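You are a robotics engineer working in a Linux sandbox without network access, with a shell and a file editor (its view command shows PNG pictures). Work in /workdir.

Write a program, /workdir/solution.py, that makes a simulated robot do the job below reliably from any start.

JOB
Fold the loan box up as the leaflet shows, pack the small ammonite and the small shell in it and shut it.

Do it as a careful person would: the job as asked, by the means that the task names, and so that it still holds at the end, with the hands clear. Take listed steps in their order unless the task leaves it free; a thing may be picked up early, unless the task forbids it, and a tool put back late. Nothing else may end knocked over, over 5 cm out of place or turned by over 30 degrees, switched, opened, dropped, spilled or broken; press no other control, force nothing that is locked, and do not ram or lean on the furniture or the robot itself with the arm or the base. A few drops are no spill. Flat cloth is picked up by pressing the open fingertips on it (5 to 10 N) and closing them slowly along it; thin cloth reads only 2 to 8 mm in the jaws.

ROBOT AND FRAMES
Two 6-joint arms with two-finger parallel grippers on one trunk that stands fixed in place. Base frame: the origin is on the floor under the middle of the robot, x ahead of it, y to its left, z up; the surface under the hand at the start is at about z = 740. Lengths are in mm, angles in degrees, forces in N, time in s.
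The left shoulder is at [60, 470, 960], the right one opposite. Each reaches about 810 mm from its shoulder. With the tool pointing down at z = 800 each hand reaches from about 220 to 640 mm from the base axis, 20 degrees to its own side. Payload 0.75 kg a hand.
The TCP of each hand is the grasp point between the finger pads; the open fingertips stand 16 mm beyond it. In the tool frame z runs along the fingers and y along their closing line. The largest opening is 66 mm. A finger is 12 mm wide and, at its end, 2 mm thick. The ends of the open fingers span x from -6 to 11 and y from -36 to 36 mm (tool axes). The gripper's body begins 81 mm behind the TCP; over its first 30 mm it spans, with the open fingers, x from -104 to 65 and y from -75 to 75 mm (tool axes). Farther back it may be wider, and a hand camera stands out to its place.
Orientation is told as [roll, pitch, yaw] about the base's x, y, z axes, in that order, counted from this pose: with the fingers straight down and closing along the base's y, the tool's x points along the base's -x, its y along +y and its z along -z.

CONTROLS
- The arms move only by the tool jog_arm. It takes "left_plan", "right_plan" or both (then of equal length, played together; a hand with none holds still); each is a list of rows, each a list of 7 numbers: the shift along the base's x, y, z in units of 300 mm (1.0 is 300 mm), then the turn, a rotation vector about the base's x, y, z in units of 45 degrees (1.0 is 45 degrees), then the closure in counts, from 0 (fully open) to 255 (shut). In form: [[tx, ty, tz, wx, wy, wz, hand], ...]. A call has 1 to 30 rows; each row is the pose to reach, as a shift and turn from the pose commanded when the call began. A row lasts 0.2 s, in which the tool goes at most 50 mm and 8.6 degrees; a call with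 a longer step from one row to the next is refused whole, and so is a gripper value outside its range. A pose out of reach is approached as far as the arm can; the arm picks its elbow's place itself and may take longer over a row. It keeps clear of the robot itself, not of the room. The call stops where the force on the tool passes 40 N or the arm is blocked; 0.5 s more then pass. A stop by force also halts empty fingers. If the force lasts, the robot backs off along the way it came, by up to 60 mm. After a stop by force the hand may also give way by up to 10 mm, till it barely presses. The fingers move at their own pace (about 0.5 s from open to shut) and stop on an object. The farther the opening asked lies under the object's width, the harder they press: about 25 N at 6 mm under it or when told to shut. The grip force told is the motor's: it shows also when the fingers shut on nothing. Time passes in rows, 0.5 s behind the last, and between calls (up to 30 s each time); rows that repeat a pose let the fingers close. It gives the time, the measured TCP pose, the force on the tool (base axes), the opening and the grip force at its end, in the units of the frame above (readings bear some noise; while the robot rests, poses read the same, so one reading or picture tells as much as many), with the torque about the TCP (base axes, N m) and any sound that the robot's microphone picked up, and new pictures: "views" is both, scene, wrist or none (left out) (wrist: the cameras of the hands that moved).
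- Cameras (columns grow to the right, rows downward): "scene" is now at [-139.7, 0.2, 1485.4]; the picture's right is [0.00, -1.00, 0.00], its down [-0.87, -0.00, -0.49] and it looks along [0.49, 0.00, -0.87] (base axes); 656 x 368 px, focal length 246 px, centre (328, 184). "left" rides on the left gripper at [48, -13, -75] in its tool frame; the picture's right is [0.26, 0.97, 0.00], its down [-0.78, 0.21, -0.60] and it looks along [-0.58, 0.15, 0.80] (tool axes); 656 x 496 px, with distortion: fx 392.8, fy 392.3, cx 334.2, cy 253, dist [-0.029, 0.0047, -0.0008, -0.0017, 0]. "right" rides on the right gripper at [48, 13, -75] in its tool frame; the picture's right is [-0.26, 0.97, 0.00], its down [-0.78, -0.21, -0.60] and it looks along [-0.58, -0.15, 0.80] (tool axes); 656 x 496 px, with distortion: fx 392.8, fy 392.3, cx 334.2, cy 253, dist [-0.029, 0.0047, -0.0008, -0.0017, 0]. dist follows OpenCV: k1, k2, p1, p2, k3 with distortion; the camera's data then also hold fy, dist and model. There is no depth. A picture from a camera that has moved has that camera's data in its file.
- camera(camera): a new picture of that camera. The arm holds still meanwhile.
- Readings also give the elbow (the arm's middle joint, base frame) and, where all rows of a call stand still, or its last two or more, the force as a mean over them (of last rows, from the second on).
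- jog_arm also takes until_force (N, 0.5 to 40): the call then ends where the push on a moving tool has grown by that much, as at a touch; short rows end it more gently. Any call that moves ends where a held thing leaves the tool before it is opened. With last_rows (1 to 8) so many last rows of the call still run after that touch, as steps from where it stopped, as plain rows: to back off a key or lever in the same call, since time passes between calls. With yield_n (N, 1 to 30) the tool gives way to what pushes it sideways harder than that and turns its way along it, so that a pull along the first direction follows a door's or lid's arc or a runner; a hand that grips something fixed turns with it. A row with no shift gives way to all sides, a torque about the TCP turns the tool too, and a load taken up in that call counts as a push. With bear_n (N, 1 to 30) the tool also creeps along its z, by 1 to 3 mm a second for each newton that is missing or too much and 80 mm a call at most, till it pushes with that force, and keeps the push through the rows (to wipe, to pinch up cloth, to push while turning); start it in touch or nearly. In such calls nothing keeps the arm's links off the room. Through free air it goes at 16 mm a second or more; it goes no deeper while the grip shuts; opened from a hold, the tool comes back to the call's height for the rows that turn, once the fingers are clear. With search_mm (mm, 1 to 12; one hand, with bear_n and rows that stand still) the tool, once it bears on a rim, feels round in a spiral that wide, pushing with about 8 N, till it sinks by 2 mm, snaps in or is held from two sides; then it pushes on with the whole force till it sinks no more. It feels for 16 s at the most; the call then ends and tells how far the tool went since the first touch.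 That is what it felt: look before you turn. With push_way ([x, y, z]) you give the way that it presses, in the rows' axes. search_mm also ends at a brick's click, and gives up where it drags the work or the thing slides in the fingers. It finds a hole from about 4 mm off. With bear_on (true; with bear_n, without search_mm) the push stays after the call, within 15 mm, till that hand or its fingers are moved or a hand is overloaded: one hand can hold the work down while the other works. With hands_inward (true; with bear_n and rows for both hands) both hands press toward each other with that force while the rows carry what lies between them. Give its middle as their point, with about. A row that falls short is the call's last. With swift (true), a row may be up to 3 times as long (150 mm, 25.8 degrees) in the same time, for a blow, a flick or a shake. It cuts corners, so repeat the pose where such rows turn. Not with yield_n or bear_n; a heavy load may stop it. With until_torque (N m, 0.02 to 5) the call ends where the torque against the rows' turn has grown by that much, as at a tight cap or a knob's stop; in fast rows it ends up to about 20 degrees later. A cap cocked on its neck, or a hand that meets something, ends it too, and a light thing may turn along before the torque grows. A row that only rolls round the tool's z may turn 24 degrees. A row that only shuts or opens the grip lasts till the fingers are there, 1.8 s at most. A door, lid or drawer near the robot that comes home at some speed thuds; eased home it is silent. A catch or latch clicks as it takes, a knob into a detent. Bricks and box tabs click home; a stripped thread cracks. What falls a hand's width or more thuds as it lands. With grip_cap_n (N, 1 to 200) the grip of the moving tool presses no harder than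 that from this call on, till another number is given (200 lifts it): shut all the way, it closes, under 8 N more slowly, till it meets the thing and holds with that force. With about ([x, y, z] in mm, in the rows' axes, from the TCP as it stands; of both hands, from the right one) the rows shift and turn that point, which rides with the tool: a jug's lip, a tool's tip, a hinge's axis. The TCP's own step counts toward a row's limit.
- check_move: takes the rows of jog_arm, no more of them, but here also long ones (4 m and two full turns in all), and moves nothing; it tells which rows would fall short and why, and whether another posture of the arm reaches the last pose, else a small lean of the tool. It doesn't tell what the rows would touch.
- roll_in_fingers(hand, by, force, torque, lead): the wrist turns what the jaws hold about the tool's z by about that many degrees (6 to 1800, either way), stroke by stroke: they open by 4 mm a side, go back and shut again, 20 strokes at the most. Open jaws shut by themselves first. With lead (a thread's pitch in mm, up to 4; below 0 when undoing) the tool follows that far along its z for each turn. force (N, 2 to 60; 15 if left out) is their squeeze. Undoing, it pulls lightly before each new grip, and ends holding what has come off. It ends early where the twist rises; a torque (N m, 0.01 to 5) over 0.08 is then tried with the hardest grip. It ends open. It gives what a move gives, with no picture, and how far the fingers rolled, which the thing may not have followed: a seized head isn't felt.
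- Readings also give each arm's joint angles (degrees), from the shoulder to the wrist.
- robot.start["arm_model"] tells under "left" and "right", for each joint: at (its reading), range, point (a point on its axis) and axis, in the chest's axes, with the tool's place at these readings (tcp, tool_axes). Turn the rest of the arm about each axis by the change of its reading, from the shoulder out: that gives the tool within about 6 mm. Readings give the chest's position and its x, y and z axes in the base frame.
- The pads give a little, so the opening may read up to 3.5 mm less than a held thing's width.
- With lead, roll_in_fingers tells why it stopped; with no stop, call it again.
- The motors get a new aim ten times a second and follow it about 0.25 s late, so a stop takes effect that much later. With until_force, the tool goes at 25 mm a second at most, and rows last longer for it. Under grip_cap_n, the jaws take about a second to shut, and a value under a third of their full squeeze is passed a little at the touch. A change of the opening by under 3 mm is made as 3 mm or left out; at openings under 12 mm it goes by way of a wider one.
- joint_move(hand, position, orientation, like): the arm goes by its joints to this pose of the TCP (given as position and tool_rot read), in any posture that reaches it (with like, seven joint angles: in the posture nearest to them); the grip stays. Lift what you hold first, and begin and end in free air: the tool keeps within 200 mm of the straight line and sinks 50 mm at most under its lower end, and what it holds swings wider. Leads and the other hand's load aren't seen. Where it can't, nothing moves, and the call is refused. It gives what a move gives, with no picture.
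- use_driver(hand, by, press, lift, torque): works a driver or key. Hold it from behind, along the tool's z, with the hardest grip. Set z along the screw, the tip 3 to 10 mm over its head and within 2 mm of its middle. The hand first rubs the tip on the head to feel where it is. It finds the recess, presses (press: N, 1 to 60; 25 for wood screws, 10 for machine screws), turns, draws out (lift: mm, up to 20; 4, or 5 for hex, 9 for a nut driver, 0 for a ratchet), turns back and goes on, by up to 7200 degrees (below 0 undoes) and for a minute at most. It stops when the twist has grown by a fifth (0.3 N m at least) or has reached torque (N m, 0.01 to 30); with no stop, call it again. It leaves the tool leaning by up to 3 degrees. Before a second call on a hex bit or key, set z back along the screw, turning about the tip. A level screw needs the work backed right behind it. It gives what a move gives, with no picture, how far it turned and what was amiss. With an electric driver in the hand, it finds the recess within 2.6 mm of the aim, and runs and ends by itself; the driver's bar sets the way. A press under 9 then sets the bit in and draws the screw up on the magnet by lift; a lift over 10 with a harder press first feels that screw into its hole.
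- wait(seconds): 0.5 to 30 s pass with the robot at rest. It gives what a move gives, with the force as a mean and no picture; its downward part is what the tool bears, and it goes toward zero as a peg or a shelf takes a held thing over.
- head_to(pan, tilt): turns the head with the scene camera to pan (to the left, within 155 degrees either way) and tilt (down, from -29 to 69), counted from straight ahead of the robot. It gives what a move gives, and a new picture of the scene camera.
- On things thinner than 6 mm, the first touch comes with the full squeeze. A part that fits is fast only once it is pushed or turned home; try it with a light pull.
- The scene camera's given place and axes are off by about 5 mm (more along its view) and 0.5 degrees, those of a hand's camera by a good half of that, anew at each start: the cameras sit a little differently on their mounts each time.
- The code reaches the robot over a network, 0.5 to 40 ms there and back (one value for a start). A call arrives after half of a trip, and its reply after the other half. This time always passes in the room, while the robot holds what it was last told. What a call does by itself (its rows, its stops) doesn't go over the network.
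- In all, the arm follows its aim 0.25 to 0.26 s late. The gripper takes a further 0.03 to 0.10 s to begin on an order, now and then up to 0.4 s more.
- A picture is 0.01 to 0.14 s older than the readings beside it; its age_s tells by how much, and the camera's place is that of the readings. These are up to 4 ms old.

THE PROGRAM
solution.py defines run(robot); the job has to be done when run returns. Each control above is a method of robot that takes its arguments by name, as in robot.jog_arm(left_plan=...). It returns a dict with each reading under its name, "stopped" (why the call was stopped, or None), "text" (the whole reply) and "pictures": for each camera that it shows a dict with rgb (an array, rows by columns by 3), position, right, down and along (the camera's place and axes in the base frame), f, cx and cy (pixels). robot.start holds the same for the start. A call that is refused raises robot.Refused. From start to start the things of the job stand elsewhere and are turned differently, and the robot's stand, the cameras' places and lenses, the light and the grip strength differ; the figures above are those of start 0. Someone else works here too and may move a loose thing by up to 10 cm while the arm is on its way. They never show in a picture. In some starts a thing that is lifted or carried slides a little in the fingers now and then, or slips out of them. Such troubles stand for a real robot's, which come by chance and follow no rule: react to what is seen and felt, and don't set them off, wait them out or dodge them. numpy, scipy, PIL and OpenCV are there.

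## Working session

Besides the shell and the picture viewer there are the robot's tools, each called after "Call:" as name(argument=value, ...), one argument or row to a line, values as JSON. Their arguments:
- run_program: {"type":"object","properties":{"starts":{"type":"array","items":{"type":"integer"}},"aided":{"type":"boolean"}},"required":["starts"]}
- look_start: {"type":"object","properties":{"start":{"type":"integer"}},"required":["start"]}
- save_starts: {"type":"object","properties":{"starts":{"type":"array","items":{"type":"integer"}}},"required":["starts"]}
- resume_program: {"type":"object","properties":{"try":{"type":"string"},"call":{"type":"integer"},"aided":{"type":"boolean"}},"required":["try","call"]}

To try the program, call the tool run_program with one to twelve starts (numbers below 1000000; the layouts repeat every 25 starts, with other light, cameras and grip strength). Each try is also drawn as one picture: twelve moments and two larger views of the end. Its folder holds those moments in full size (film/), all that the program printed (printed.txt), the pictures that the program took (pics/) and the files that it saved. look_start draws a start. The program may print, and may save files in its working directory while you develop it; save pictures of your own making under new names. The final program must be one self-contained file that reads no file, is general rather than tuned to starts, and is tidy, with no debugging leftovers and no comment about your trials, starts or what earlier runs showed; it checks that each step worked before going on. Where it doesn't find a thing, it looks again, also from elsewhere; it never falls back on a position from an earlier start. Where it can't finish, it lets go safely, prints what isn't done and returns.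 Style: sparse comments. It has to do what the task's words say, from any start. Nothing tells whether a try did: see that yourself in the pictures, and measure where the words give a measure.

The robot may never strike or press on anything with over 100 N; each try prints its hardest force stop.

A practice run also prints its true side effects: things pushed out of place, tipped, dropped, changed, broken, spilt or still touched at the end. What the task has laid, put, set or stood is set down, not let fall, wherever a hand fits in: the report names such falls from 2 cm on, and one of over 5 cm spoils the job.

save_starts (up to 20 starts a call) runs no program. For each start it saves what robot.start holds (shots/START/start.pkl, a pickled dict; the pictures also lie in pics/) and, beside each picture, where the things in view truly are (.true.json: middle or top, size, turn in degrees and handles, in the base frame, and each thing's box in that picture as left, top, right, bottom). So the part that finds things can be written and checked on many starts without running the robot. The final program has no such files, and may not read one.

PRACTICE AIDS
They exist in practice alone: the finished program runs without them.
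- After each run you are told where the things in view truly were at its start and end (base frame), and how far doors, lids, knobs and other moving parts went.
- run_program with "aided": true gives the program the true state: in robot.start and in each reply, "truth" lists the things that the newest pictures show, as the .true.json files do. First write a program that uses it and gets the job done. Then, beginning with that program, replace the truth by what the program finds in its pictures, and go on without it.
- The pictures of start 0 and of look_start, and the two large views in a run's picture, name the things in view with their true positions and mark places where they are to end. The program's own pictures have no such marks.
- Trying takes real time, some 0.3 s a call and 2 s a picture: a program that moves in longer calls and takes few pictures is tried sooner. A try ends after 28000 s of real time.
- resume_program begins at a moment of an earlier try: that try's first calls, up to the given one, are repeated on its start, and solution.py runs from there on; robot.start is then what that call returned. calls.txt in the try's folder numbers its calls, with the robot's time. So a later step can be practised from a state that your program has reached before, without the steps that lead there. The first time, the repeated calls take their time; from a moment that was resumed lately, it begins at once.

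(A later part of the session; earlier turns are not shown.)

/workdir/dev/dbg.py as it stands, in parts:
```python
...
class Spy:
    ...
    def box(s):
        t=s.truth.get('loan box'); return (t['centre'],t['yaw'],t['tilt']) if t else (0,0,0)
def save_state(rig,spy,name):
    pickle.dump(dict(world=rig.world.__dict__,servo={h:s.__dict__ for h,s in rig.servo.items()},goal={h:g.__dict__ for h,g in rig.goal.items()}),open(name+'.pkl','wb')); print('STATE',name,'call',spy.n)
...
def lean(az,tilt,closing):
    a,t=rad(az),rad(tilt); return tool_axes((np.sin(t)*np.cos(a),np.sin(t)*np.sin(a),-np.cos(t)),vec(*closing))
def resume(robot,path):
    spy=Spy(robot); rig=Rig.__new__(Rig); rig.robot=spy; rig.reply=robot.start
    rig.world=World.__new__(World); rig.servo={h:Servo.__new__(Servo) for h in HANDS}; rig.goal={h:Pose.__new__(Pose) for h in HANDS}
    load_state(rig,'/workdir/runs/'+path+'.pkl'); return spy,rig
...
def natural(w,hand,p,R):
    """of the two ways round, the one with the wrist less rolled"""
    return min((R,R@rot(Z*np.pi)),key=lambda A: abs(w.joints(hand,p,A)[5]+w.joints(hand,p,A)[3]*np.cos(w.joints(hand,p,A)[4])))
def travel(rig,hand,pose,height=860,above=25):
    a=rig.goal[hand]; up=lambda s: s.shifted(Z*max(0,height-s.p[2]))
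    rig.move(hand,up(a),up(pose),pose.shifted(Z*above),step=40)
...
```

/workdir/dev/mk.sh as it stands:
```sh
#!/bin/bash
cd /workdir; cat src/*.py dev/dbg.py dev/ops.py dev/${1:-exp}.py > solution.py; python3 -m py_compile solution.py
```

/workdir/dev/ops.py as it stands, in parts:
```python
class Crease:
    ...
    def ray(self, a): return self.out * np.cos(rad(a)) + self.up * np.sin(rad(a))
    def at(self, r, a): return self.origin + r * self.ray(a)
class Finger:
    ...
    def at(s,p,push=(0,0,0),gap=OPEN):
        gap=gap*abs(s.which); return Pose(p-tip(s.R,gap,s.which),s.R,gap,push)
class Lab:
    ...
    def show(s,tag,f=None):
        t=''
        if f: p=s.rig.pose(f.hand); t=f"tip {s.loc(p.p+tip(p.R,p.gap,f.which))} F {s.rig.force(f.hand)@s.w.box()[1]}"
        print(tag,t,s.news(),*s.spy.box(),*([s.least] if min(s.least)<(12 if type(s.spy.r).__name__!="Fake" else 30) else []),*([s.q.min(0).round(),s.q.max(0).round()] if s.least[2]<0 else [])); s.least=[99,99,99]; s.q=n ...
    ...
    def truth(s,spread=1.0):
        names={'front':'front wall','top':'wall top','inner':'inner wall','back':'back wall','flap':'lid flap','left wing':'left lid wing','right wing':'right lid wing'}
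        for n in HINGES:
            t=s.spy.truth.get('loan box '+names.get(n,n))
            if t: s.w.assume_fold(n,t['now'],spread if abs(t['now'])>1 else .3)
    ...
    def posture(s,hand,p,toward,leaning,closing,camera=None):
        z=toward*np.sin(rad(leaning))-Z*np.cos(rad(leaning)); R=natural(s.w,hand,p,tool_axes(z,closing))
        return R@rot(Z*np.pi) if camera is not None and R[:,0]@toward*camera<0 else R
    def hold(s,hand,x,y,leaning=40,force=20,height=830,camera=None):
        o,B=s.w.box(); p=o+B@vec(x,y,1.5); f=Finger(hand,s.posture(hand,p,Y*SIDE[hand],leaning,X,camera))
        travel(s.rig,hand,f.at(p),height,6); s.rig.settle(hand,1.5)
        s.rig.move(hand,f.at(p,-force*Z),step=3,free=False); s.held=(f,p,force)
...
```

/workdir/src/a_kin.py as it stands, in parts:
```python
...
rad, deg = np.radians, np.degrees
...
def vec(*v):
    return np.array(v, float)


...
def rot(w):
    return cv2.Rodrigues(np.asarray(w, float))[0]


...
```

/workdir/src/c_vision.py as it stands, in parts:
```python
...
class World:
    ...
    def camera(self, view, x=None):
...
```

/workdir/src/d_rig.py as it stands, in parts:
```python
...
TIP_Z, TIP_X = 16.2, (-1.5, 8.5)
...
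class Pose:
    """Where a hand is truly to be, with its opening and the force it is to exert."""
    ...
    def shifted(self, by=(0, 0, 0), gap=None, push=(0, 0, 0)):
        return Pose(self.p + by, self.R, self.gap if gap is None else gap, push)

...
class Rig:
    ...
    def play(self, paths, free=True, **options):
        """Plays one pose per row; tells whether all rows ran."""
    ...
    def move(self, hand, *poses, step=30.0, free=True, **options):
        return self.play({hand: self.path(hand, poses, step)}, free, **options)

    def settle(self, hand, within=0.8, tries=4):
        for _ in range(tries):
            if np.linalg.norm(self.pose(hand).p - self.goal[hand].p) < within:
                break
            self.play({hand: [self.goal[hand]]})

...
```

Call:
resume_program(
  try="035_start1",
  call=258,
  aided=true,
)

```text
start 1: the program ran to its end; ended at 710 s after 70 calls; force stops 0; side effects: none; picture: runs/037_start1/film.png
truly, at the start (base frame, mm): loan box middle [360.0, -92.0, 741.0], turned -170.0 degrees; small ammonite middle [420.0, 243.0, 751.0], turned -99.0 degrees; loan box inside top [360.0, -94.0, 743.0], turned -170.0 degrees; small shell middle [359.0, 117.0, 751.0], turned 174.0 degrees; loan box right side middle [255.0, -110.0, 741.0], turned to -0.0 degrees (shut 90.0, open 0.0); loan box back wall middle [376.0, -184.0, 741.0], turned to -0.0 degrees (shut 90.0, open 0.0); loan box front wall middle [343.0, 1.0, 741.0], turned to -0.0 degrees (shut 90.0, open 0.0); loan box right back ear middle [271.0, -202.0, 741.0], turned to 0.0 degrees (shut 90.0, open 0.0); loan box wall top middle [339.0, 28.0, 741.0], turned to -0.0 degrees (shut 90.0, open 0.0); loan box right front ear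 middle [239.0, -17.0, 741.0], turned to -0.0 degrees (shut 90.0, open 0.0); loan box left side middle [464.0, -73.0, 741.0], turned to -0.0 degrees (shut 90.0, open 0.0); loan box inner wall middle [334.0, 55.0, 741.0], turned to 0.0 degrees (shut 90.0, open 0.0); loan box left back ear middle [480.0, -165.0, 741.0], turned to 0.0 degrees (shut 90.0, open 0.0); loan box left front ear middle [448.0, 20.0, 741.0], turned to -0.0 degrees (shut 90.0, open 0.0); loan box lid middle [391.0, -271.0, 741.0], turned to 0.0 degrees (shut 90.0, open 0.0); loan box right lid wing middle [298.0, -291.0, 741.0], turned to 0.0 degrees (shut 90.0, open 0.0)
truly, at the end (base frame, mm): loan box middle [391.0, 79.0, 742.0], turned 179.0 degrees; small ammonite middle [430.0, 320.0, 751.0], turned -99.0 degrees; loan box inside top [391.0, 77.0, 743.0], turned 179.0 degrees; small shell middle [332.0, 300.0, 751.0], turned 176.0 degrees; loan box wall top middle [392.0, 145.0, 791.0], turned to 89.8 degrees (shut 90.0, open 0.0); loan box right side middle [309.0, 79.0, 766.0], turned to 89.2 degrees (shut 90.0, open 0.0); loan box right back ear middle [336.0, 12.0, 766.0], turned to 88.0 degrees (shut 90.0, open 0.0); loan box inner wall middle [392.0, 141.0, 766.0], turned to 89.4 degrees (shut 90.0, open 0.0); loan box lid flap middle [389.0, -164.0, 761.0], turned to 101.2 degrees (shut 90.0, open 0.0); loan box left back ear middle [445.0, 12.0, 766.0], turned to 88.1 degrees (shut 90.0, open 0.0); loan box left side middle [473.0, 78.0, 766.0], turned to 89.2 degrees (shut 90.0, open 0.0); loan box back wall middle [390.0, -15.0, 742.0], turned to -0.0 degrees (shut 90.0, open 0.0); loan box left lid wing middle [463.0, -107.0, 760.0], turned to 101.2 degrees (shut 90.0, open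 0.0); loan box right lid wing middle [316.0, -106.0, 760.0], turned to 100.7 degrees (shut 90.0, open 0.0); loan box lid middle [390.0, -104.0, 741.0], turned to 0.0 degrees (shut 90.0, open 0.0); box leaflet middle [750.0, -147.0, 873.0], turned -88.0 degrees
truly, parts that move: loan box right side turns from 90 (shut) to 0 (open) degrees: -0 at the start, -0 to 89.2 on the way, 89.2 at the end; loan box back wall turns from 90 (shut) to 0 (open) degrees: -0 at the start, -0.1 to -0 on the way, -0 at the end; loan box front wall turns from 90 (shut) to 0 (open) degrees: -0 at the start, -0 to 89.6 on the way, 89.4 at the end; loan box right back ear turns from 90 (shut) to 0 (open) degrees: 0 at the start, 0 to 88 on the way, 88 at the end; loan box wall top turns from 90 (shut) to 0 (open) degrees: -0 at the start, -0 to 90.4 on the way, 89.8 at the end; loan box right front ear turns from 90 (shut) to 0 (open) degrees: -0 at the start, -0 to 89.6 on the way, 89.6 at the end; loan box left side turns from 90 (shut) to 0 (open) degrees: -0 at the start, -0 to 89.2 on the way, 89.2 at the end; loan box inner wall turns from 90 (shut) to 0 (open) degrees: 0 at the start, 0 to 90.1 on the way, 89.4 at the end
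8.0, 83.0, 742.0] -180.0 0
arc tip [-105.4  191.9   27.9] F [-13.8  -3.6   5.5] llid wing=45 [390.0, 81.0, 742.0] 179.0 0 [28.7 88.6  7.1]
beside tip [-130.4  191.2    5.5] F [2.5 2.  0.6] llid wing=18 [390.0, 81.0, 742.0] 179.0 0 [28.6 88.6  7. ]
90 tip [-81.6 189.8  34.1] F [-6.7 -2.2 -0.2] llid wing=84 [390.0, 81.0, 742.0] 179.0 0
140 tip [-58.4 190.8  26.8] F [-4.3 -1.6  0.7] llid wing=127 [390.0, 81.0, 742.0] 179.0 0
168 tip [-45.5 190.6   5.9] F [0.3 0.9 8. ] llid wing=172 [390.0, 81.0, 742.0] 179.0 0 [10.6 99.  22.2]
held tip [-45.5 190.6   5.9] F [0.3 0.9 8. ]  [390.0, 81.0, 742.0] 179.0 0
rest  llid wing=101 [390.0, 81.0, 742.0] 179.0 0 [10.6 99.  22.7]
STATE l call 31
in tip [120.5 187.5  -0.3] F [ 8.4  5.4 11. ]  [390.0, 79.0, 742.0] 179.0 0 [-3.8 13.4 -3.1] [17. -0. 42.  9. 16. 92.] [ 56.  70. 138.  33.  62. 137.]
arc tip [107.  187.1  26.9] F [10.  -2.1  1.9] rlid wing=42 [391.0, 79.0, 742.0] 179.0 0 [22.2 19.5 -3.4] [ 49.  25.  44.  12.  14. 129.] [ 53.  70. 117.  25.  54. 131.]
beside tip [129.  192.    2.3] F [-0.  -0.2  1.1] rlid wing=16 [391.0, 79.0, 742.0] 179.0 0 [22.2  9.4 -3.3] [ 50.  23.  44.  12.  16. 129.] [ 55.  70. 119.  24.  54. 134.]
90 tip [ 82.3 187.9  33.2] F [ 3.9 -1.2 -2.9] rlid wing=82 [391.0, 79.0, 742.0] 179.0 0 [14.7 15.2  2.7]
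140 tip [ 51.1 189.1  21.7] F [1.9 0.4 4.8] rlid wing=142 [391.0, 79.0, 742.0] 179.0 0 [ 8.9 51.4  8.6]
168 tip [ 44.3 189.3   7.1] F [0.8 1.1 4.3] rlid wing=171 [391.0, 79.0, 742.0] 179.0 0 [ 0.9 61.4  7.6]
held tip [ 44.3 189.3   7.1] F [0.8 1.1 4.3] rlid wing=172 [391.0, 79.0, 742.0] 179.0 0
rest  rlid wing=101 [391.0, 79.0, 742.0] 179.0 0 [ 0.9 50.7  7.6]
STATE r call 48
in tip [ -1.3 290.4  -1.3] F [2.8 7.6 3.4]  [391.0, 79.0, 742.0] 179.0 0 [12.  67.3  0.7]
arc tip [ -1.7 272.2  33.8] F [ 1.8 10.8 10.8] lid flap=58 [391.0, 79.0, 742.0] 179.0 0 [26.2 99.   7.7]
beside tip [  0.7 300.2   5.3] F [-0.5 -0.2  1.2] lid flap=28 [391.0, 79.0, 742.0] 179.0 0 [26.2 99.   7.5]
90 tip [ -0.3 250.2  30.7] F [2.2 4.6 0.1] lid flap=92 [391.0, 79.0, 742.0] 179.0 0
140 tip [  0.1 218.6  21.4] F [-0.4 -0.4  4.6] lid flap=148 [391.0, 79.0, 742.0] 179.0 0
168 tip [  0.2 214.    7. ] F [1.2 2.3 3.8] lid flap=172 [391.0, 79.0, 742.0] 179.0 0
held tip [  0.2 214.    7. ] F [1.2 2.3 3.8]  [391.0, 79.0, 742.0] 179.0 0
rest  lid flap=101 [391.0, 79.0, 742.0] 179.0 0
STATE f call 65
look True 189 320 [391.4  76.8] 179.8 [391.0, 79.0, 742.0] 179.0 0
end   [391.0, 79.0, 742.0] 179.0 0 [22.  99.  11.1]
STATE d call 70
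```

```bash
cd /workdir; cp dev/exp.py dev/exp_wings.py; cat > dev/exp.py <<'EOF'
def run(robot):
    spy,rig=resume(robot,'037_start1/d'); w=rig.world; L=Lab(spy,rig); h='right'; H='left'; L.truth(.5)
    o,B=w.box(); c=Crease(w,'back')
    R=L.posture(H,o,-B[:,0],35,B[:,1]); hold=Finger(H,R).at(o+B@vec(48,-65.8,26))
    travel(rig,H,hold.shifted(gap=36),860,45); rig.move(H,hold.shifted(gap=36),step=12); rig.settle(H,1.5); rig.play({H:[hold]*5},free=False); L.show('held')
    R0=L.posture(h,c.origin,X,0,c.out)
    def grip(b,tilt,gap=0,pull=0):
        R=rot(c.axis*rad(tilt))@R0
        return Pose(c.at(177,b)+c.ray(90+tilt)*10-R@vec(3.5,0,TIP_Z),R,gap,pull*c.ray(b)+.3*pull*c.ray(b+90))
    f=Finger(h,R0)
    travel(rig,h,grip(0,8,36),860,45); rig.move(h,grip(0,8,36),step=12); rig.settle(h,1.5); rig.play({h:[grip(0,8)]*5},free=False)
    rig.play({h:[grip(b,8+b*.5,0,min(4,1+b)) for b in range(0,46,3)]},free=False); L.show('lifted',f)
    spy.wait(seconds=3)
    rig.play({h:[grip(b,8+b*.6) for b in (42,38,34,30,26)]+[grip(26,24,40)]*3},free=False); g=rig.goal[h]; rig.move(h,g.shifted(-g.R[:,2]*50)); L.show('rest',f)
    save_state(rig,spy,'a')
    def push(b,l,leaning=45,force=1.2,rho=108):
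        return Finger(h,L.posture(h,c.origin,-c.out,leaning,c.axis,-1)).at(c.at(49,b)+rho*c.ray(b+l)-1.5*c.ray(b+l+90),force*c.ray(b+l+90))
    travel(rig,h,push(12,0,45,0,170),900,0); rig.move(h,push(12,0,45,0,125),push(20,0),step=12)
    f=Finger(h,rig.goal[h].R)
    for stage in ([(b,5) for b in (30,40,50,60)],[(70,6),(80,8),(90,10)],[(90,20),(90,30)],[(90,40),(90,50)]):
        rig.move(h,*[push(*s) for s in stage],step=12,free=False); L.show(stage[-1],f)
    save_state(rig,spy,'b')
    rig.play({H:[hold.shifted(gap=26)]*3},free=False); rig.move(H,hold.shifted(vec(-20,0,30),26),hold.shifted(vec(-30,70,50),26),step=12); L.show('let go',f)
    for b,l in ((87,62),(86,72),(86,78),(87,84),(89,90)):
        rig.move(h,push(b,l,40,1.5),step=6,free=False); L.show((b,l),Finger(h,rig.goal[h].R))
    rig.move(h,push(90,90,40,8),step=3,free=False); L.show('press'); spy.wait(seconds=8); save_state(rig,spy,'c')
    rig.move(h,push(90,90,40,0),push(90,90,40,0).shifted(Z*60),step=5,free=False); L.show('off')
    rig.move(h,rig.goal[h].shifted(vec(0,-150,50))); rig.move(H,Pose((375,130,900),natural(w,'left',vec(365,130,900),lean(-85,0,X)))); spy.camera(camera='left'); L.show('end')
    save_state(rig,spy,'d')
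EOF
dev/mk.sh && python3 dev/fake.py | sed 's/ F .*-170.0 0//; s/tip \[[^]]*\]//; s/\[360.*-170.0 0//' | grep -v '^STATE' | tr '\n' ';' | sed 's/  */ /g'
```

```text
held [99. 40.6 22.2];lifted [86.6 99. 6.7];rest [83.7 99. 6. ];(60, 5) [99. 99. 17.4];(90, 10) [75.6 99. 27.4];(90, 30) [57.7 99. 27.2];(90, 50) [36.3 99. 22.1];let go [35.2 32.3 21.8];(87, 62) [65.6 99. 18.1];(86, 72) [55.9 99. 15.5];(86, 78) [50.7 99. 13.8];(87, 84) [48. 99. 11.9];(89, 90) [48.4 99. 9.8];press [50.6 99. 8.4];off [43.1 99. 9.6];end [44.1 38.8 20.4];
```

Call:
resume_program(
  try="037_start1",
  call=328,
  aided=true,
)

```text
start 1: the program ran to its end; ended at 778 s after 29 calls; force stops 0; side effects: none; picture: runs/038_start1/film.png
truly, at the start (base frame, mm): loan box middle [360.0, -92.0, 741.0], turned -170.0 degrees; small ammonite middle [420.0, 243.0, 751.0], turned -99.0 degrees; loan box inside top [360.0, -94.0, 743.0], turned -170.0 degrees; small shell middle [359.0, 117.0, 751.0], turned 174.0 degrees; loan box right side middle [255.0, -110.0, 741.0], turned to -0.0 degrees (shut 90.0, open 0.0); loan box back wall middle [376.0, -184.0, 741.0], turned to -0.0 degrees (shut 90.0, open 0.0); loan box front wall middle [343.0, 1.0, 741.0], turned to -0.0 degrees (shut 90.0, open 0.0); loan box right back ear middle [271.0, -202.0, 741.0], turned to 0.0 degrees (shut 90.0, open 0.0); loan box wall top middle [339.0, 28.0, 741.0], turned to -0.0 degrees (shut 90.0, open 0.0); loan box right front ear middle [239.0, -17.0, 741.0], turned to -0.0 degrees (shut 90.0, open 0.0); loan box left side middle [464.0, -73.0, 741.0], turned to -0.0 degrees (shut 90.0, open 0.0); loan box inner wall middle [334.0, 55.0, 741.0], turned to 0.0 degrees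 (shut 90.0, open 0.0); loan box left back ear middle [480.0, -165.0, 741.0], turned to 0.0 degrees (shut 90.0, open 0.0); loan box left front ear middle [448.0, 20.0, 741.0], turned to -0.0 degrees (shut 90.0, open 0.0); loan box lid middle [391.0, -271.0, 741.0], turned to 0.0 degrees (shut 90.0, open 0.0); loan box right lid wing middle [298.0, -291.0, 741.0], turned to 0.0 degrees (shut 90.0, open 0.0)
truly, at the end (base frame, mm): loan box middle [390.0, 80.0, 741.0], turned 180.0 degrees; small ammonite middle [430.0, 320.0, 751.0], turned -99.0 degrees; loan box inside top [390.0, 78.0, 743.0], turned 180.0 degrees; small shell middle [332.0, 300.0, 751.0], turned 176.0 degrees; loan box wall top middle [391.0, 146.0, 791.0], turned to 89.0 degrees (shut 90.0, open 0.0); loan box inner wall middle [391.0, 142.0, 766.0], turned to 90.1 degrees (shut 90.0, open 0.0); loan box front wall middle [391.0, 149.0, 766.0], turned to 89.4 degrees (shut 90.0, open 0.0); loan box right front ear middle [338.0, 146.0, 766.0], turned to 89.6 degrees (shut 90.0, open 0.0); loan box left front ear middle [443.0, 145.0, 766.0], turned to 89.6 degrees (shut 90.0, open 0.0); loan box right side middle [309.0, 80.0, 766.0], turned to 89.2 degrees (shut 90.0, open 0.0); loan box left lid wing middle [463.0, -99.0, 784.0], turned to 101.1 degrees (shut 90.0, open 0.0); loan box lid middle [390.0, -100.0, 766.0], turned to 0.3 degrees (shut 90.0, open 0.0); loan box right lid wing middle [316.0, -99.0, 784.0], turned to 100.6 degrees (shut 90.0, open 0.0); loan box left back ear middle [445.0, 13.0, 766.0], turned to 88.0 degrees (shut 90.0, open 0.0); loan box lid flap middle [390.0, -154.0, 798.0], turned to 101.4 degrees (shut 90.0, open 0.0); loan box right back ear middle [336.0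, 13.0, 766.0], turned to 88.0 degrees (shut 90.0, open 0.0)
truly, parts that move: loan box right side turns from 90 (shut) to 0 (open) degrees: -0 at the start, -0 to 89.2 on the way, 89.2 at the end; loan box back wall turns from 90 (shut) to 0 (open) degrees: -0 at the start, -0.3 to 12.1 on the way, 12.1 at the end; loan box front wall turns from 90 (shut) to 0 (open) degrees: -0 at the start, -0 to 90.5 on the way, 89.4 at the end; loan box right back ear turns from 90 (shut) to 0 (open) degrees: 0 at the start, 0 to 88 on the way, 88 at the end; loan box wall top turns from 90 (shut) to 0 (open) degrees: -0 at the start, -0 to 90.4 on the way, 89 at the end; loan box right front ear turns from 90 (shut) to 0 (open) degrees: -0 at the start, -0 to 90 on the way, 89.6 at the end; loan box left side turns from 90 (shut) to 0 (open) degrees: -0 at the start, -0 to 89.2 on the way, 89.2 at the end; loan box inner wall turns from 90 (shut) to 0 (open) degrees: 0 at the start, 0 to 90.9 on the way, 90.1 at the end
held  wall top=90 rside=89 rback ear=88 inner wall=91 rfront ear=90 front wall=90 lid flap=101 lback ear=88 lfront ear=90 lside=89 llid wing=101 [391.0, 78.0, 742.0] 179.0 0
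lifted tip [ -3.4 192.2 138.8] F [ 4.4  4.3 -1.9] lid flap=73 lid=11 rlid wing=101 [391.0, 78.0, 746.0] -180.0 3 [86.6 99.   6.7]
rest tip [ -1.9 205.4 133.1] F [ 3.9  3.8 -0.2] lid flap=85 lid=-2 [390.0, 79.0, 742.0] 180.0 0 [83.7 99.   6. ]
STATE a call 10
(60, 5) tip [  2.  136.5 140. ] F [1.6 1.4 0.6] lid flap=101 lid=0 back wall=11 [390.0, 80.0, 741.0] 180.0 0
(90, 10) tip [  3.3  48.6 156.6] F [ 2.   2.2 -0. ] back wall=12 [390.0, 80.0, 741.0] 180.0 0
(90, 30) tip [  2.5  14.4 143.1] F [2.3 3.3 0.3]  [390.0, 80.0, 741.0] 180.0 0
(90, 50) tip [  1.9 -14.  119.2] F [2.2 2.8 0.1]  [390.0, 80.0, 741.0] 180.0 0
STATE b call 16
let go tip [  1.7 -14.1 119.2] F [2.7 3.5 0.8] wall top=89 inner wall=90 front wall=89 [390.0, 80.0, 741.0] 180.0 0
(87, 62) tip [  2.8 -21.4 104.1] F [ 2.5  3.4 -0.1]  [390.0, 80.0, 741.0] 180.0 0
(86, 72) tip [  1.6 -28.3  90.1] F [1.8 2.6 0.7]  [390.0, 80.0, 741.0] 180.0 0
(86, 78) tip [  1.5 -30.9  79. ] F [2.3 3.6 0.3]  [390.0, 80.0, 741.0] 180.0 0
(87, 84) tip [  0.  -35.   66.7] F [2.  2.6 0.9]  [390.0, 80.0, 741.0] 180.0 0 [48.  99.  11.9]
(89, 90) tip [  1.4 -38.6  50.8] F [2.  3.  0.2]  [390.0, 80.0, 741.0] 180.0 0 [48.4 99.   9.8]
press   [390.0, 80.0, 741.0] 180.0 0 [50.6 99.   8.4]
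STATE c call 25
off   [390.0, 80.0, 741.0] 180.0 0 [43.1 99.   9.6]
end   [390.0, 80.0, 741.0] 180.0 0
STATE d call 29
```

```bash
cd /workdir; python3 - <<'EOF'
p='/workdir/dev/exp.py'; s=open(p).read()
a=s.index("    travel(rig,H,hold.shifted(gap=36)"); b=s.index("    def push(")
open('/workdir/dev/exp_lid0.py','w').write(s)
s=s[:a]+s[b:]
s=s.replace("037_start1/d","038_start1/a")
s=s.replace("""        return Finger(h,L.posture(h,c.origin,-c.out,leaning,c.axis,-1)).at(c.at(49,b)+rho*c.ray(b+l)-1.5*c.ray(b+l+90),force*c.ray(b+l+90))""",
"""        R=L.posture(h,c.origin,-c.out,leaning,c.axis,-1); corner=R@vec(np.interp(b+l,(120,150),(-1.5,8.5)),0,TIP_Z)
        return Pose(c.at(49,b)+rho*c.ray(b+l)-1.5*c.ray(b+l+90)-corner,R,0,force*c.ray(b+l+90))""")
s=s.replace("travel(rig,h,push(12,0,45,0,170),900,0); rig.move(h,push(12,0,45,0,125),push(20,0),step=12)","travel(rig,h,push(4,0,45,0,165),900,20); rig.move(h,push(4,0,45,0,165),push(5,0,45,0,125),push(6,0,45,0,114),push(20,0,rho=114),step=12); L.show('under')")
open(p,'w').write(s)
EOF
dev/mk.sh && python3 dev/fake.py | sed 's/ F .*-170.0 0//; s/tip \[[^]]*\]//; s/\[360.*-170.0 0//' | grep -v '^STATE' | tr '\n' ';' | sed 's/  */ /g'
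```

```text
under [99. 99. 17.4];(60, 5) [99. 99. 27.2];(90, 10) [75.7 99. 26.8];(90, 30) [57.9 99. 26.2];(90, 50) [39.3 99. 22.3];let go [35.2 32.3 21.8];(87, 62) [65.7 99. 18.1];(86, 72) [55.9 99. 15.5];(86, 78) [50.7 99. 13.8];(87, 84) [48. 99. 11.9];(89, 90) [48.4 99. 9.8];press [50.6 99. 8.4];off [43.1 99. 9.6];end [44.1 38.8 20.4];
```

Call:
resume_program(
  try="038_start1",
  call=338,
  aided=true,
)

```text
start 1: the program ran to its end; ended at 779 s after 19 calls; force stops 0; side effects: none; picture: runs/039_start1/film.png
truly, at the start (base frame, mm): loan box middle [360.0, -92.0, 741.0], turned -170.0 degrees; small ammonite middle [420.0, 243.0, 751.0], turned -99.0 degrees; loan box inside top [360.0, -94.0, 743.0], turned -170.0 degrees; small shell middle [359.0, 117.0, 751.0], turned 174.0 degrees; loan box right side middle [255.0, -110.0, 741.0], turned to -0.0 degrees (shut 90.0, open 0.0); loan box back wall middle [376.0, -184.0, 741.0], turned to -0.0 degrees (shut 90.0, open 0.0); loan box front wall middle [343.0, 1.0, 741.0], turned to -0.0 degrees (shut 90.0, open 0.0); loan box right back ear middle [271.0, -202.0, 741.0], turned to 0.0 degrees (shut 90.0, open 0.0); loan box wall top middle [339.0, 28.0, 741.0], turned to -0.0 degrees (shut 90.0, open 0.0); loan box right front ear middle [239.0, -17.0, 741.0], turned to -0.0 degrees (shut 90.0, open 0.0); loan box left side middle [464.0, -73.0, 741.0], turned to -0.0 degrees (shut 90.0, open 0.0); loan box inner wall middle [334.0, 55.0, 741.0], turned to 0.0 degrees (shut 90.0, open 0.0); loan box left back ear middle [480.0, -165.0, 741.0], turned to 0.0 degrees (shut 90.0, open 0.0); loan box left front ear middle [448.0, 20.0, 741.0], turned to -0.0 degrees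 (shut 90.0, open 0.0); loan box lid middle [391.0, -271.0, 741.0], turned to 0.0 degrees (shut 90.0, open 0.0); loan box right lid wing middle [298.0, -291.0, 741.0], turned to 0.0 degrees (shut 90.0, open 0.0)
truly, at the end (base frame, mm): loan box middle [397.0, 107.0, 742.0], turned -171.0 degrees; small ammonite middle [430.0, 320.0, 751.0], turned -99.0 degrees; loan box inside top [397.0, 105.0, 743.0], turned -171.0 degrees; small shell middle [332.0, 300.0, 751.0], turned 176.0 degrees; loan box lid flap middle [406.0, 56.0, 918.0], turned to 29.5 degrees (shut 90.0, open 0.0); loan box lid middle [411.0, 25.0, 842.0], turned to 53.7 degrees (shut 90.0, open 0.0); loan box wall top middle [386.0, 172.0, 791.0], turned to 89.1 degrees (shut 90.0, open 0.0); loan box right lid wing middle [333.0, 31.0, 840.0], turned to 94.1 degrees (shut 90.0, open 0.0); loan box inner wall middle [387.0, 168.0, 766.0], turned to 90.1 degrees (shut 90.0, open 0.0); loan box front wall middle [386.0, 175.0, 766.0], turned to 89.4 degrees (shut 90.0, open 0.0); loan box left lid wing middle [480.0, 55.0, 840.0], turned to 101.0 degrees (shut 90.0, open 0.0); loan box right side middle [316.0, 93.0, 766.0], turned to 89.2 degrees (shut 90.0, open 0.0); loan box right back ear middle [354.0, 32.0, 766.0], turned to 88.1 degrees (shut 90.0, open 0.0); loan box left side middle [478.0, 120.0, 766.0], turned to 89.2 degrees (shut 90.0, open 0.0); loan box back wall middle [411.0, 23.0, 761.0], turned to 51.6 degrees (shut 90.0, open 0.0); loan box left back ear middle [462.0, 50.0, 766.0], turned to 88.3 degrees (shut 90.0, open 0.0)
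truly, parts that move: loan box right side turns from 90 (shut) to 0 (open) degrees: -0 at the start, -0 to 89.2 on the way, 89.2 at the end; loan box back wall turns from 90 (shut) to 0 (open) degrees: -0 at the start, -0.3 to 90.5 on the way, 51.6 at the end; loan box front wall turns from 90 (shut) to 0 (open) degrees: -0 at the start, -0 to 89.4 on the way, 89.4 at the end; loan box right back ear turns from 90 (shut) to 0 (open) degrees: 0 at the start, 0 to 90 on the way, 88.1 at the end; loan box wall top turns from 90 (shut) to 0 (open) degrees: -0 at the start, -0 to 89.8 on the way, 89.1 at the end; loan box right front ear turns from 90 (shut) to 0 (open) degrees: -0 at the start, -0 to -0 on the way, -0 at the end; loan box left side turns from 90 (shut) to 0 (open) degrees: -0 at the start, -0 to 89.2 on the way, 89.2 at the end; loan box inner wall turns from 90 (shut) to 0 (open) degrees: 0 at the start, 0 to 90.9 on the way, 90.1 at the end
under  wall top=90 inner wall=91 rside=89 lid flap=85 llid wing=101 lid=4 rback ear=88 rlid wing=101 lside=89 lback ear=88 back wall=20 [392.0, 81.0, 741.0] -180.0 0
(60, 5) tip [  1.3 147.3 130.3] F [2.7 2.4 0.6] lid=20 back wall=48 [393.0, 83.0, 742.0] -179.0 0
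(90, 10) tip [  2.1  57.9 146.8] F [2.1 3.  1.7] lid=18 rback ear=89 lback ear=89 back wall=84 [393.0, 83.0, 742.0] -179.0 0
(90, 30) tip [ -0.5  24.3 134.1] F [1.9 3.3 0.6] lid=28 rback ear=90 lback ear=90 back wall=90 [393.0, 83.0, 742.0] -179.0 0
(90, 50) tip [ -1.1  -7.6 114.8] F [2.9 5.1 1.6] lid=48 [393.0, 83.0, 742.0] -179.0 0
STATE b call 6
let go tip [ -1.2 -10.8 115.8] F [-0.5  2.9  1.6] wall top=89 inner wall=90 lid flap=82 lid=47 rlid wing=94 [395.0, 89.0, 741.0] -170.0 0
(87, 62) tip [  0.5 -19.7 105. ] F [2.2 4.2 0.9] lid=55 [394.0, 90.0, 741.0] -170.0 0
(86, 72) tip [  1.6 -28.   90.6] F [2.2 3.3 1. ] lid=65 [395.0, 91.0, 741.0] -170.0 0
(86, 78) tip [  2.  -31.9  79.9] F [2.5 2.4 2.1] lid=72 [395.0, 91.0, 741.0] -170.0 0
(87, 84) tip [ -2.  -39.3  78.2] F [3.6 5.3 7.3]  [399.0, 98.0, 741.0] -170.0 0 [48.  99.  11.9]
(89, 90) tip [ -5.8 -46.5  77.5] F [ 3.7  6.6 15. ] lid flap=81 lid=73 [402.0, 106.0, 741.0] -171.0 0 [48.4 99.   9.8]
press  lid flap=80 [402.0, 106.0, 741.0] -171.0 0 [50.6 99.   8.4]
STATE c call 15
off  lid flap=29 lid=64 rback ear=89 lback ear=89 back wall=83 [398.0, 107.0, 742.0] -170.0 0 [43.1 99.   9.6]
end  lid flap=30 lid=54 rback ear=88 lback ear=88 back wall=52 front wall=89 [397.0, 107.0, 742.0] -171.0 0
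STATE d call 19
```

```bash
cd /workdir; cat > dev/exp.py <<'EOF'
def run(robot):
    spy,rig=resume(robot,'037_start1/d'); w=rig.world; L=Lab(spy,rig); h='right'; H='left'; L.truth(.5)
    o,B=w.box(); c=Crease(w,'back')
    L.hold(H,0,35,25,18,860,1)
    R0=L.posture(h,c.origin,X,0,c.out)
    def grip(b,gap=0,pull=0):
        tilt=9+b*.85; R=rot(c.axis*rad(tilt))@R0
        return Pose(c.at(177,b)+c.ray(101+b)*12-R@vec(3.5,0,TIP_Z),R,gap,pull*c.ray(b)+.3*pull*c.ray(b+90))
    f=Finger(h,R0)
    travel(rig,h,grip(0,36),860,45); rig.move(h,grip(0,36),step=12); rig.settle(h,1.5); rig.play({h:[grip(0)]*5},free=False)
    rig.play({h:[grip(b,0,min(4,1+b)) for b in range(0,37,3)]},free=False); L.show('lifted',f)
    spy.wait(seconds=5)
    rig.play({h:[grip(b) for b in (32,28,24,20,16)]+[grip(16,40)]*3},free=False); g=rig.goal[h]; rig.move(h,g.shifted(-g.R[:,2]*50)); L.show('rest',f)
    fh,p,_=L.held; q=o+B@vec(0,-69,50.6)
    rig.move(H,fh.at(p),fh.at(p+Z*65),fh.at(q+Z*15),fh.at(q+Z*5),step=15); rig.settle(H,1.5); rig.move(H,fh.at(q,-16*Z+4*B[:,1]),step=3,free=False); L.show('top',fh)
    save_state(rig,spy,'a')
    def push(b,l,leaning=45,force=1.2,rho=108):
        R=L.posture(h,c.origin,-c.out,leaning,c.axis,-1); corner=R@vec(np.interp(b+l,(120,150),(-1.5,8.5)),0,TIP_Z)
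        return Pose(c.at(49,b)+rho*c.ray(b+l)-1.5*c.ray(b+l+90)-corner,R,0,force*c.ray(b+l+90))
    travel(rig,h,push(4,0,45,0,165),900,20); rig.move(h,push(4,0,45,0,165),push(4,0,45,0,130),push(6,0,45,0,120),push(20,0,rho=118),step=12); L.show('under')
    f=Finger(h,rig.goal[h].R)
    for stage in ([(b,5,45,1.2,114) for b in (30,40,50,60)],[(70,6),(80,8),(90,10)],[(90,20),(90,30),(90,40),(89,50)]):
        rig.move(h,*[push(*s) for s in stage],step=12,free=False); L.show(stage[-1][:2],f)
    save_state(rig,spy,'b')
    for b,l in ((85,64),(83,76),(83,82),(86,86),(90,90)):
        rig.move(h,push(b,l,40,1.5),step=6,free=False); L.show((b,l),Finger(h,rig.goal[h].R))
    rig.move(h,push(90,90,40,8),step=3,free=False); L.show('press'); spy.wait(seconds=8); save_state(rig,spy,'c')
    rig.move(h,push(90,90,40,0),push(90,90,40,0).shifted(Z*60),step=5,free=False); L.show('off')
    rig.move(h,rig.goal[h].shifted(vec(0,-150,50))); rig.move(H,fh.at(q+Z*5),fh.at(q+Z*40+Y*40),Pose((375,200,900),natural(w,'left',vec(365,130,900),lean(-85,0,X)))); spy.camera(camera='left'); L.show('end')
    save_state(rig,spy,'d')
EOF
dev/mk.sh && python3 dev/fake.py | sed 's/ F .*-170.0 0//; s/tip \[[^]]*\]//; s/\[360.*-170.0 0//' | grep -v '^STATE' | tr '\n' ';' | sed 's/  */ /g'
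```

```text
lifted [28.7 99. 1. ];rest [36.2 99. 9.5];top [39.8 99. 23.1];under [99. 99. 21.];(60, 5) [99. 99. 27.6];(90, 10) [94.8 99. 26.8];(89, 50) [36.1 99. 22.8];(85, 64) [26.5 99. 18.5];(83, 76) [23. 99. 15.7];(83, 82) [23.3 99. 14.1];(86, 86) [18.3 99. 11.8];(90, 90) [11.3 99. 9.4];press [11.3 99. 8.4];off [ 5.4 99. 9.6];end [28.8 99. 20.4];
```

Call:
resume_program(
  try="037_start1",
  call=328,
  aided=true,
)

```text
start 1: the program ran to its end; ended at 787 s after 31 calls; force stops 0; side effects: none; picture: runs/040_start1/film.png
truly, at the start (base frame, mm): loan box middle [360.0, -92.0, 741.0], turned -170.0 degrees; small ammonite middle [420.0, 243.0, 751.0], turned -99.0 degrees; loan box inside top [360.0, -94.0, 743.0], turned -170.0 degrees; small shell middle [359.0, 117.0, 751.0], turned 174.0 degrees; loan box right side middle [255.0, -110.0, 741.0], turned to -0.0 degrees (shut 90.0, open 0.0); loan box back wall middle [376.0, -184.0, 741.0], turned to -0.0 degrees (shut 90.0, open 0.0); loan box front wall middle [343.0, 1.0, 741.0], turned to -0.0 degrees (shut 90.0, open 0.0); loan box right back ear middle [271.0, -202.0, 741.0], turned to 0.0 degrees (shut 90.0, open 0.0); loan box wall top middle [339.0, 28.0, 741.0], turned to -0.0 degrees (shut 90.0, open 0.0); loan box right front ear middle [239.0, -17.0, 741.0], turned to -0.0 degrees (shut 90.0, open 0.0); loan box left side middle [464.0, -73.0, 741.0], turned to -0.0 degrees (shut 90.0, open 0.0); loan box inner wall middle [334.0, 55.0, 741.0], turned to 0.0 degrees (shut 90.0, open 0.0); loan box left back ear middle [480.0, -165.0, 741.0], turned to 0.0 degrees (shut 90.0, open 0.0); loan box left front ear middle [448.0, 20.0, 741.0], turned to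 -0.0 degrees (shut 90.0, open 0.0); loan box lid middle [391.0, -271.0, 741.0], turned to 0.0 degrees (shut 90.0, open 0.0); loan box right lid wing middle [298.0, -291.0, 741.0], turned to 0.0 degrees (shut 90.0, open 0.0)
truly, at the end (base frame, mm): loan box middle [393.0, 78.0, 741.0], turned 180.0 degrees; small ammonite middle [430.0, 320.0, 751.0], turned -99.0 degrees; loan box inside top [393.0, 77.0, 743.0], turned 180.0 degrees; small shell middle [332.0, 300.0, 751.0], turned 176.0 degrees; loan box lid flap middle [393.0, -7.0, 905.0], turned to 95.5 degrees (shut 90.0, open 0.0); loan box lid middle [393.0, -25.0, 842.0], turned to 39.9 degrees (shut 90.0, open 0.0); loan box right lid wing middle [319.0, -7.0, 846.0], turned to 100.5 degrees (shut 90.0, open 0.0); loan box left lid wing middle [466.0, -7.0, 846.0], turned to 101.0 degrees (shut 90.0, open 0.0); loan box wall top middle [393.0, 144.0, 790.0], turned to 94.1 degrees (shut 90.0, open 0.0); loan box front wall middle [393.0, 148.0, 766.0], turned to 89.4 degrees (shut 90.0, open 0.0); loan box inner wall middle [393.0, 141.0, 766.0], turned to 85.0 degrees (shut 90.0, open 0.0); loan box back wall middle [393.0, -7.0, 760.0], turned to 48.5 degrees (shut 90.0, open 0.0); loan box right back ear middle [339.0, 12.0, 766.0], turned to 88.5 degrees (shut 90.0, open 0.0); loan box left back ear middle [447.0, 12.0, 766.0], turned to 88.6 degrees (shut 90.0, open 0.0); loan box right side middle [311.0, 78.0, 766.0], turned to 89.8 degrees (shut 90.0, open 0.0); loan box left side middle [475.0, 78.0, 766.0], turned to 89.8 degrees (shut 90.0, open 0.0)
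truly, parts that move: loan box right side turns from 90 (shut) to 0 (open) degrees: -0 at the start, -0 to 89.8 on the way, 89.8 at the end; loan box back wall turns from 90 (shut) to 0 (open) degrees: -0 at the start, -0 to 90.8 on the way, 48.5 at the end; loan box front wall turns from 90 (shut) to 0 (open) degrees: -0 at the start, -0 to 89.4 on the way, 89.4 at the end; loan box right back ear turns from 90 (shut) to 0 (open) degrees: 0 at the start, 0 to 97.2 on the way, 88.5 at the end; loan box wall top turns from 90 (shut) to 0 (open) degrees: -0 at the start, -0 to 94.1 on the way, 94.1 at the end; loan box right front ear turns from 90 (shut) to 0 (open) degrees: -0 at the start, -0 to -0 on the way, -0 at the end; loan box left side turns from 90 (shut) to 0 (open) degrees: -0 at the start, -0 to 89.8 on the way, 89.8 at the end; loan box inner wall turns from 90 (shut) to 0 (open) degrees: 0 at the start, 0 to 89.4 on the way, 85 at the end
lifted tip [ -1.6 204.4 114.7] F [ 3.2  1.6 -3.3] wall top=90 rside=89 rback ear=88 inner wall=89 lid flap=90 lback ear=88 lside=89 back wall=29 llid wing=101 rlid wing=101 lid=11 [392.0, 78.0, 741.0] 180.0 0 [28.7 99.   1. ]
rest tip [ -0.1 214.4 108.1] F [-0.5 -1.  -1.7] lid flap=96 back wall=9 lid=0 [392.0, 78.0, 741.0] 180.0 0 [36.2 99.   9.5]
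top tip [  1.8 -70.8  48.2] F [ 3.1 -4.8 21.9]  [392.0, 77.0, 741.0] 180.0 0
STATE a call 14
under  back wall=20 lid=5 [393.0, 77.0, 741.0] -180.0 0
(60, 5) tip [  1.1 150.2 136.9] F [ 1.3  1.9 -0.9] back wall=56 lid=12 [393.0, 77.0, 742.0] -180.0 0
(90, 10) tip [  1.3  58.7 147.8] F [2.1 3.4 0.8] rback ear=90 lback ear=90 back wall=90 lid=11 [393.0, 77.0, 742.0] -180.0 0
(89, 50) tip [ -0.6  -7.3 117.9] F [2.4 3.6 0.7] lid=49 [393.0, 77.0, 742.0] -180.0 0
STATE b call 19
(85, 64) tip [ -1.  -17.2 105.9] F [2.5 3.9 1.9] lid=58 [393.0, 77.0, 742.0] -180.0 0
(83, 76) tip [ -0.4 -24.9  89.9] F [2.  3.6 2.1] lid=67 [393.0, 77.0, 741.0] -180.0 0
(83, 82) tip [ -1.3 -28.5  84.5] F [4.1 7.4 6.4] lid flap=97 lid=71 [393.0, 77.0, 742.0] -180.0 0
(86, 86) tip [ -5.  -36.9  86.8] F [ 6.7 12.1 14.7] rback ear=92 lback ear=92 back wall=91 lid=70 [393.0, 77.0, 745.0] -180.0 3 [18.3 99.  11.8]
(90, 90) tip [ -5.2 -51.1  90.7] F [ 6.3 10.3 19.7] wall top=91 rback ear=97 inner wall=88 lback ear=97 [393.0, 79.0, 756.0] -180.0 12 [11.3 99.   9.4]
press  wall top=92 rside=90 inner wall=87 lside=90 [393.0, 79.0, 756.0] -180.0 12 [11.3 99.   8.4]
STATE c call 26
off  wall top=94 rback ear=90 inner wall=85 lid flap=96 lback ear=90 back wall=89 lid=61 [394.0, 77.0, 749.0] -180.0 6 [ 5.4 99.   9.6]
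end  rback ear=88 lback ear=89 back wall=48 rlid wing=100 lid=40 front wall=89 [393.0, 78.0, 741.0] 180.0 0
STATE d call 31
```

```bash
cd /workdir; python3 - <<'EOF'
p='/workdir/dev/exp.py'; s=open(p).read()
open('/workdir/dev/exp_lid0.py','w').write(s)
s='''def run(robot):
    spy,rig=resume(robot,'040_start1/b'); w=rig.world; L=Lab(spy,rig); h='right'; H='left'
    o,B=w.box(); c=Crease(w,'back')
    def push(b,l,leaning=45,force=1.2,rho=100):
        R=L.posture(h,c.origin,-c.out,leaning,c.axis,-1); corner=R@vec(np.interp(b+l,(120,150),(-1.5,8.5)),0,TIP_Z)
        return Pose(c.at(49,b)+rho*c.ray(b+l)-1.5*c.ray(b+l+90)-corner,R,0,force*c.ray(b+l+90))
    f=Finger(h,rig.goal[h].R)
    R=L.posture(H,o,B[:,1],38,B[:,0],1); g=Finger(H,R)
    def fence(y,z): return Pose(o+B@vec(0,y,z)-R@vec(8.5,0,TIP_Z),R,0)
    rig.move(H,rig.goal[H].shifted(),fence(-75,66),fence(-88,66),step=6,free=False); L.show('off',g)
    rig.move(h,push(90,57,42),push(90,64,40),step=6,free=False); L.show(64,f)
    rig.move(H,fence(-70,63),fence(-52,63),step=4,free=False); L.show('fence',g)
    for l in (70,76,82):
        rig.move(h,push(89,l,40,1.5),step=4,free=False); L.show(l,f)
    rig.move(H,fence(-75,72),fence(-130,110),step=10,free=False); L.show('away',g)
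    rig.move(h,push(90,90,40,2),step=4,free=False); L.show(90,f)
    rig.move(h,push(90,90,40,8),step=3,free=False); L.show('press',f); spy.wait(seconds=8); save_state(rig,spy,'c')
    rig.move(h,push(90,90,40,0),push(90,90,40,0).shifted(Z*60),step=5,free=False); L.show('off')
    rig.move(h,rig.goal[h].shifted(vec(0,-150,50))); rig.move(H,Pose((375,200,900),natural(w,'left',vec(365,130,900),lean(-85,0,X)))); spy.camera(camera='left'); L.show('end')
    save_state(rig,spy,'d')
'''
open(p,'w').write(s)
EOF
dev/mk.sh && python3 dev/fake.py | sed 's/ F .*-170.0 0//; s/tip \[[^]]*\]//; s/\[360.*-170.0 0//' | grep -v '^STATE' | tr '\n' ';' | sed 's/  */ /g'
```

```text
off [36.1 99. 24.5];64 [67. 99. 17.2];fence [34.1 99. 25.4];70 [29.7 99. 15.9];76 [22.4 99. 14.4];82 [16.7 99. 13. ];away [22.3 99. 25.9];90 [85.7 99. 10.9];press [85.7 99. 10. ];off [85.7 99. 11.2];end [99. 99. 21.9];
```

Call:
resume_program(
  try="040_start1",
  call=347,
  aided=true,
)

```text
start 1: the program ran to its end; ended at 795 s after 15 calls; force stops 0; side effects: none; picture: runs/041_start1/film.png
truly, at the start (base frame, mm): loan box middle [360.0, -92.0, 741.0], turned -170.0 degrees; small ammonite middle [420.0, 243.0, 751.0], turned -99.0 degrees; loan box inside top [360.0, -94.0, 743.0], turned -170.0 degrees; small shell middle [359.0, 117.0, 751.0], turned 174.0 degrees; loan box right side middle [255.0, -110.0, 741.0], turned to -0.0 degrees (shut 90.0, open 0.0); loan box back wall middle [376.0, -184.0, 741.0], turned to -0.0 degrees (shut 90.0, open 0.0); loan box front wall middle [343.0, 1.0, 741.0], turned to -0.0 degrees (shut 90.0, open 0.0); loan box right back ear middle [271.0, -202.0, 741.0], turned to 0.0 degrees (shut 90.0, open 0.0); loan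 box wall top middle [339.0, 28.0, 741.0], turned to -0.0 degrees (shut 90.0, open 0.0); loan box right front ear middle [239.0, -17.0, 741.0], turned to -0.0 degrees (shut 90.0, open 0.0); loan box left side middle [464.0, -73.0, 741.0], turned to -0.0 degrees (shut 90.0, open 0.0); loan box inner wall middle [334.0, 55.0, 741.0], turned to 0.0 degrees (shut 90.0, open 0.0); loan box left back ear middle [480.0, -165.0, 741.0], turned to 0.0 degrees (shut 90.0, open 0.0); loan box left front ear middle [448.0, 20.0, 741.0], turned to -0.0 degrees (shut 90.0, open 0.0); loan box lid middle [391.0, -271.0, 741.0], turned to 0.0 degrees (shut 90.0, open 0.0); loan box right lid wing middle [298.0, -291.0, 741.0], turned to 0.0 degrees (shut 90.0, open 0.0)
truly, at the end (base frame, mm): loan box middle [394.0, 80.0, 742.0], turned -179.0 degrees; small ammonite middle [430.0, 320.0, 751.0], turned -99.0 degrees; loan box inside top [394.0, 78.0, 743.0], turned -179.0 degrees; small shell middle [332.0, 300.0, 751.0], turned 176.0 degrees; loan box lid flap middle [394.0, 39.0, 892.0], turned to 101.0 degrees (shut 90.0, open 0.0); loan box lid middle [394.0, 1.0, 841.0], turned to 56.5 degrees (shut 90.0, open 0.0); loan box wall top middle [393.0, 146.0, 791.0], turned to 89.8 degrees (shut 90.0, open 0.0); loan box right lid wing middle [321.0, 19.0, 838.0], turned to 100.5 degrees (shut 90.0, open 0.0); loan box left lid wing middle [468.0, 20.0, 838.0], turned to 101.0 degrees (shut 90.0, open 0.0); loan box front wall middle [393.0, 149.0, 766.0], turned to 89.4 degrees (shut 90.0, open 0.0); loan box inner wall middle [393.0, 142.0, 766.0], turned to 89.4 degrees (shut 90.0, open 0.0); loan box back wall middle [394.0, -4.0, 761.0], turned to 52.2 degrees (shut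 90.0, open 0.0); loan box right back ear middle [340.0, 13.0, 766.0], turned to 88.2 degrees (shut 90.0, open 0.0); loan box left back ear middle [448.0, 14.0, 766.0], turned to 88.3 degrees (shut 90.0, open 0.0); loan box right side middle [312.0, 79.0, 766.0], turned to 89.6 degrees (shut 90.0, open 0.0); loan box left side middle [475.0, 80.0, 766.0], turned to 89.6 degrees (shut 90.0, open 0.0)
truly, parts that move: loan box right side turns from 90 (shut) to 0 (open) degrees: -0 at the start, -0 to 89.6 on the way, 89.6 at the end; loan box back wall turns from 90 (shut) to 0 (open) degrees: -0 at the start, -0 to 90.5 on the way, 52.2 at the end; loan box front wall turns from 90 (shut) to 0 (open) degrees: -0 at the start, -0 to 89.4 on the way, 89.4 at the end; loan box right back ear turns from 90 (shut) to 0 (open) degrees: 0 at the start, 0 to 90.1 on the way, 88.2 at the end; loan box wall top turns from 90 (shut) to 0 (open) degrees: -0 at the start, -0 to 89.8 on the way, 89.8 at the end; loan box right front ear turns from 90 (shut) to 0 (open) degrees: -0 at the start, -0 to -0 on the way, -0 at the end; loan box left side turns from 90 (shut) to 0 (open) degrees: -0 at the start, -0 to 89.6 on the way, 89.6 at the end; loan box inner wall turns from 90 (shut) to 0 (open) degrees: 0 at the start, 0 to 89.4 on the way, 89.4 at the end
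off tip [ -2.2 -95.1  60.4] F [-2.9  1.5 -1.3] wall top=90 lid flap=96 inner wall=89 lid=49 rlid wing=101 llid wing=101 rside=89 lside=89 back wall=90 rback ear=90 lback ear=90 [393.0, 78.0, 741.0] -180.0 0
64 tip [  0.3 -19.8  94.6] F [1.8 2.8 1.7] lid=64 [393.0, 78.0, 741.0] -180.0 0
fence tip [ -0.4 -63.1  54.1] F [ 2.1 -2.  -1.8] lid flap=101 [393.0, 78.0, 741.0] -180.0 0
70 tip [  0.1 -24.9  89.1] F [2.  2.7 1.1] lid flap=112 lid=67 [393.0, 82.0, 741.0] -179.0 0
76 tip [  0.2 -26.7  76.9] F [3.5 4.1 1.3] lid flap=113 lid=74 [394.0, 80.0, 741.0] -180.0 0
82 tip [ -0.9 -28.3  66.8] F [2.  4.1 3.2] lid flap=119 lid=80 [394.0, 77.0, 741.0] -180.0 0
away tip [  -0.8 -137.5  104.8] F [-2.6  0.6 -1.1] lid flap=101 lid=81 [394.0, 77.0, 741.0] -180.0 0
90 tip [ -0.7 -30.4  49.5] F [2.8 4.  1.6] lid=90 [394.0, 77.0, 741.0] -180.0 0 [85.7 99.  10.9]
press tip [ -0.8 -29.7  45.2] F [1.4 3.9 5.7] lid=93 rside=90 lside=90 [394.0, 76.0, 741.0] -180.0 0 [85.7 99.  10. ]
STATE c call 10
off  lid=67 rlid wing=100 back wall=84 rback ear=89 lback ear=89 [394.0, 80.0, 742.0] -180.0 0 [85.7 99.  11.2]
end  lid=56 back wall=52 rback ear=88 lback ear=88 front wall=89 [394.0, 80.0, 742.0] -179.0 0
STATE d call 15
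```

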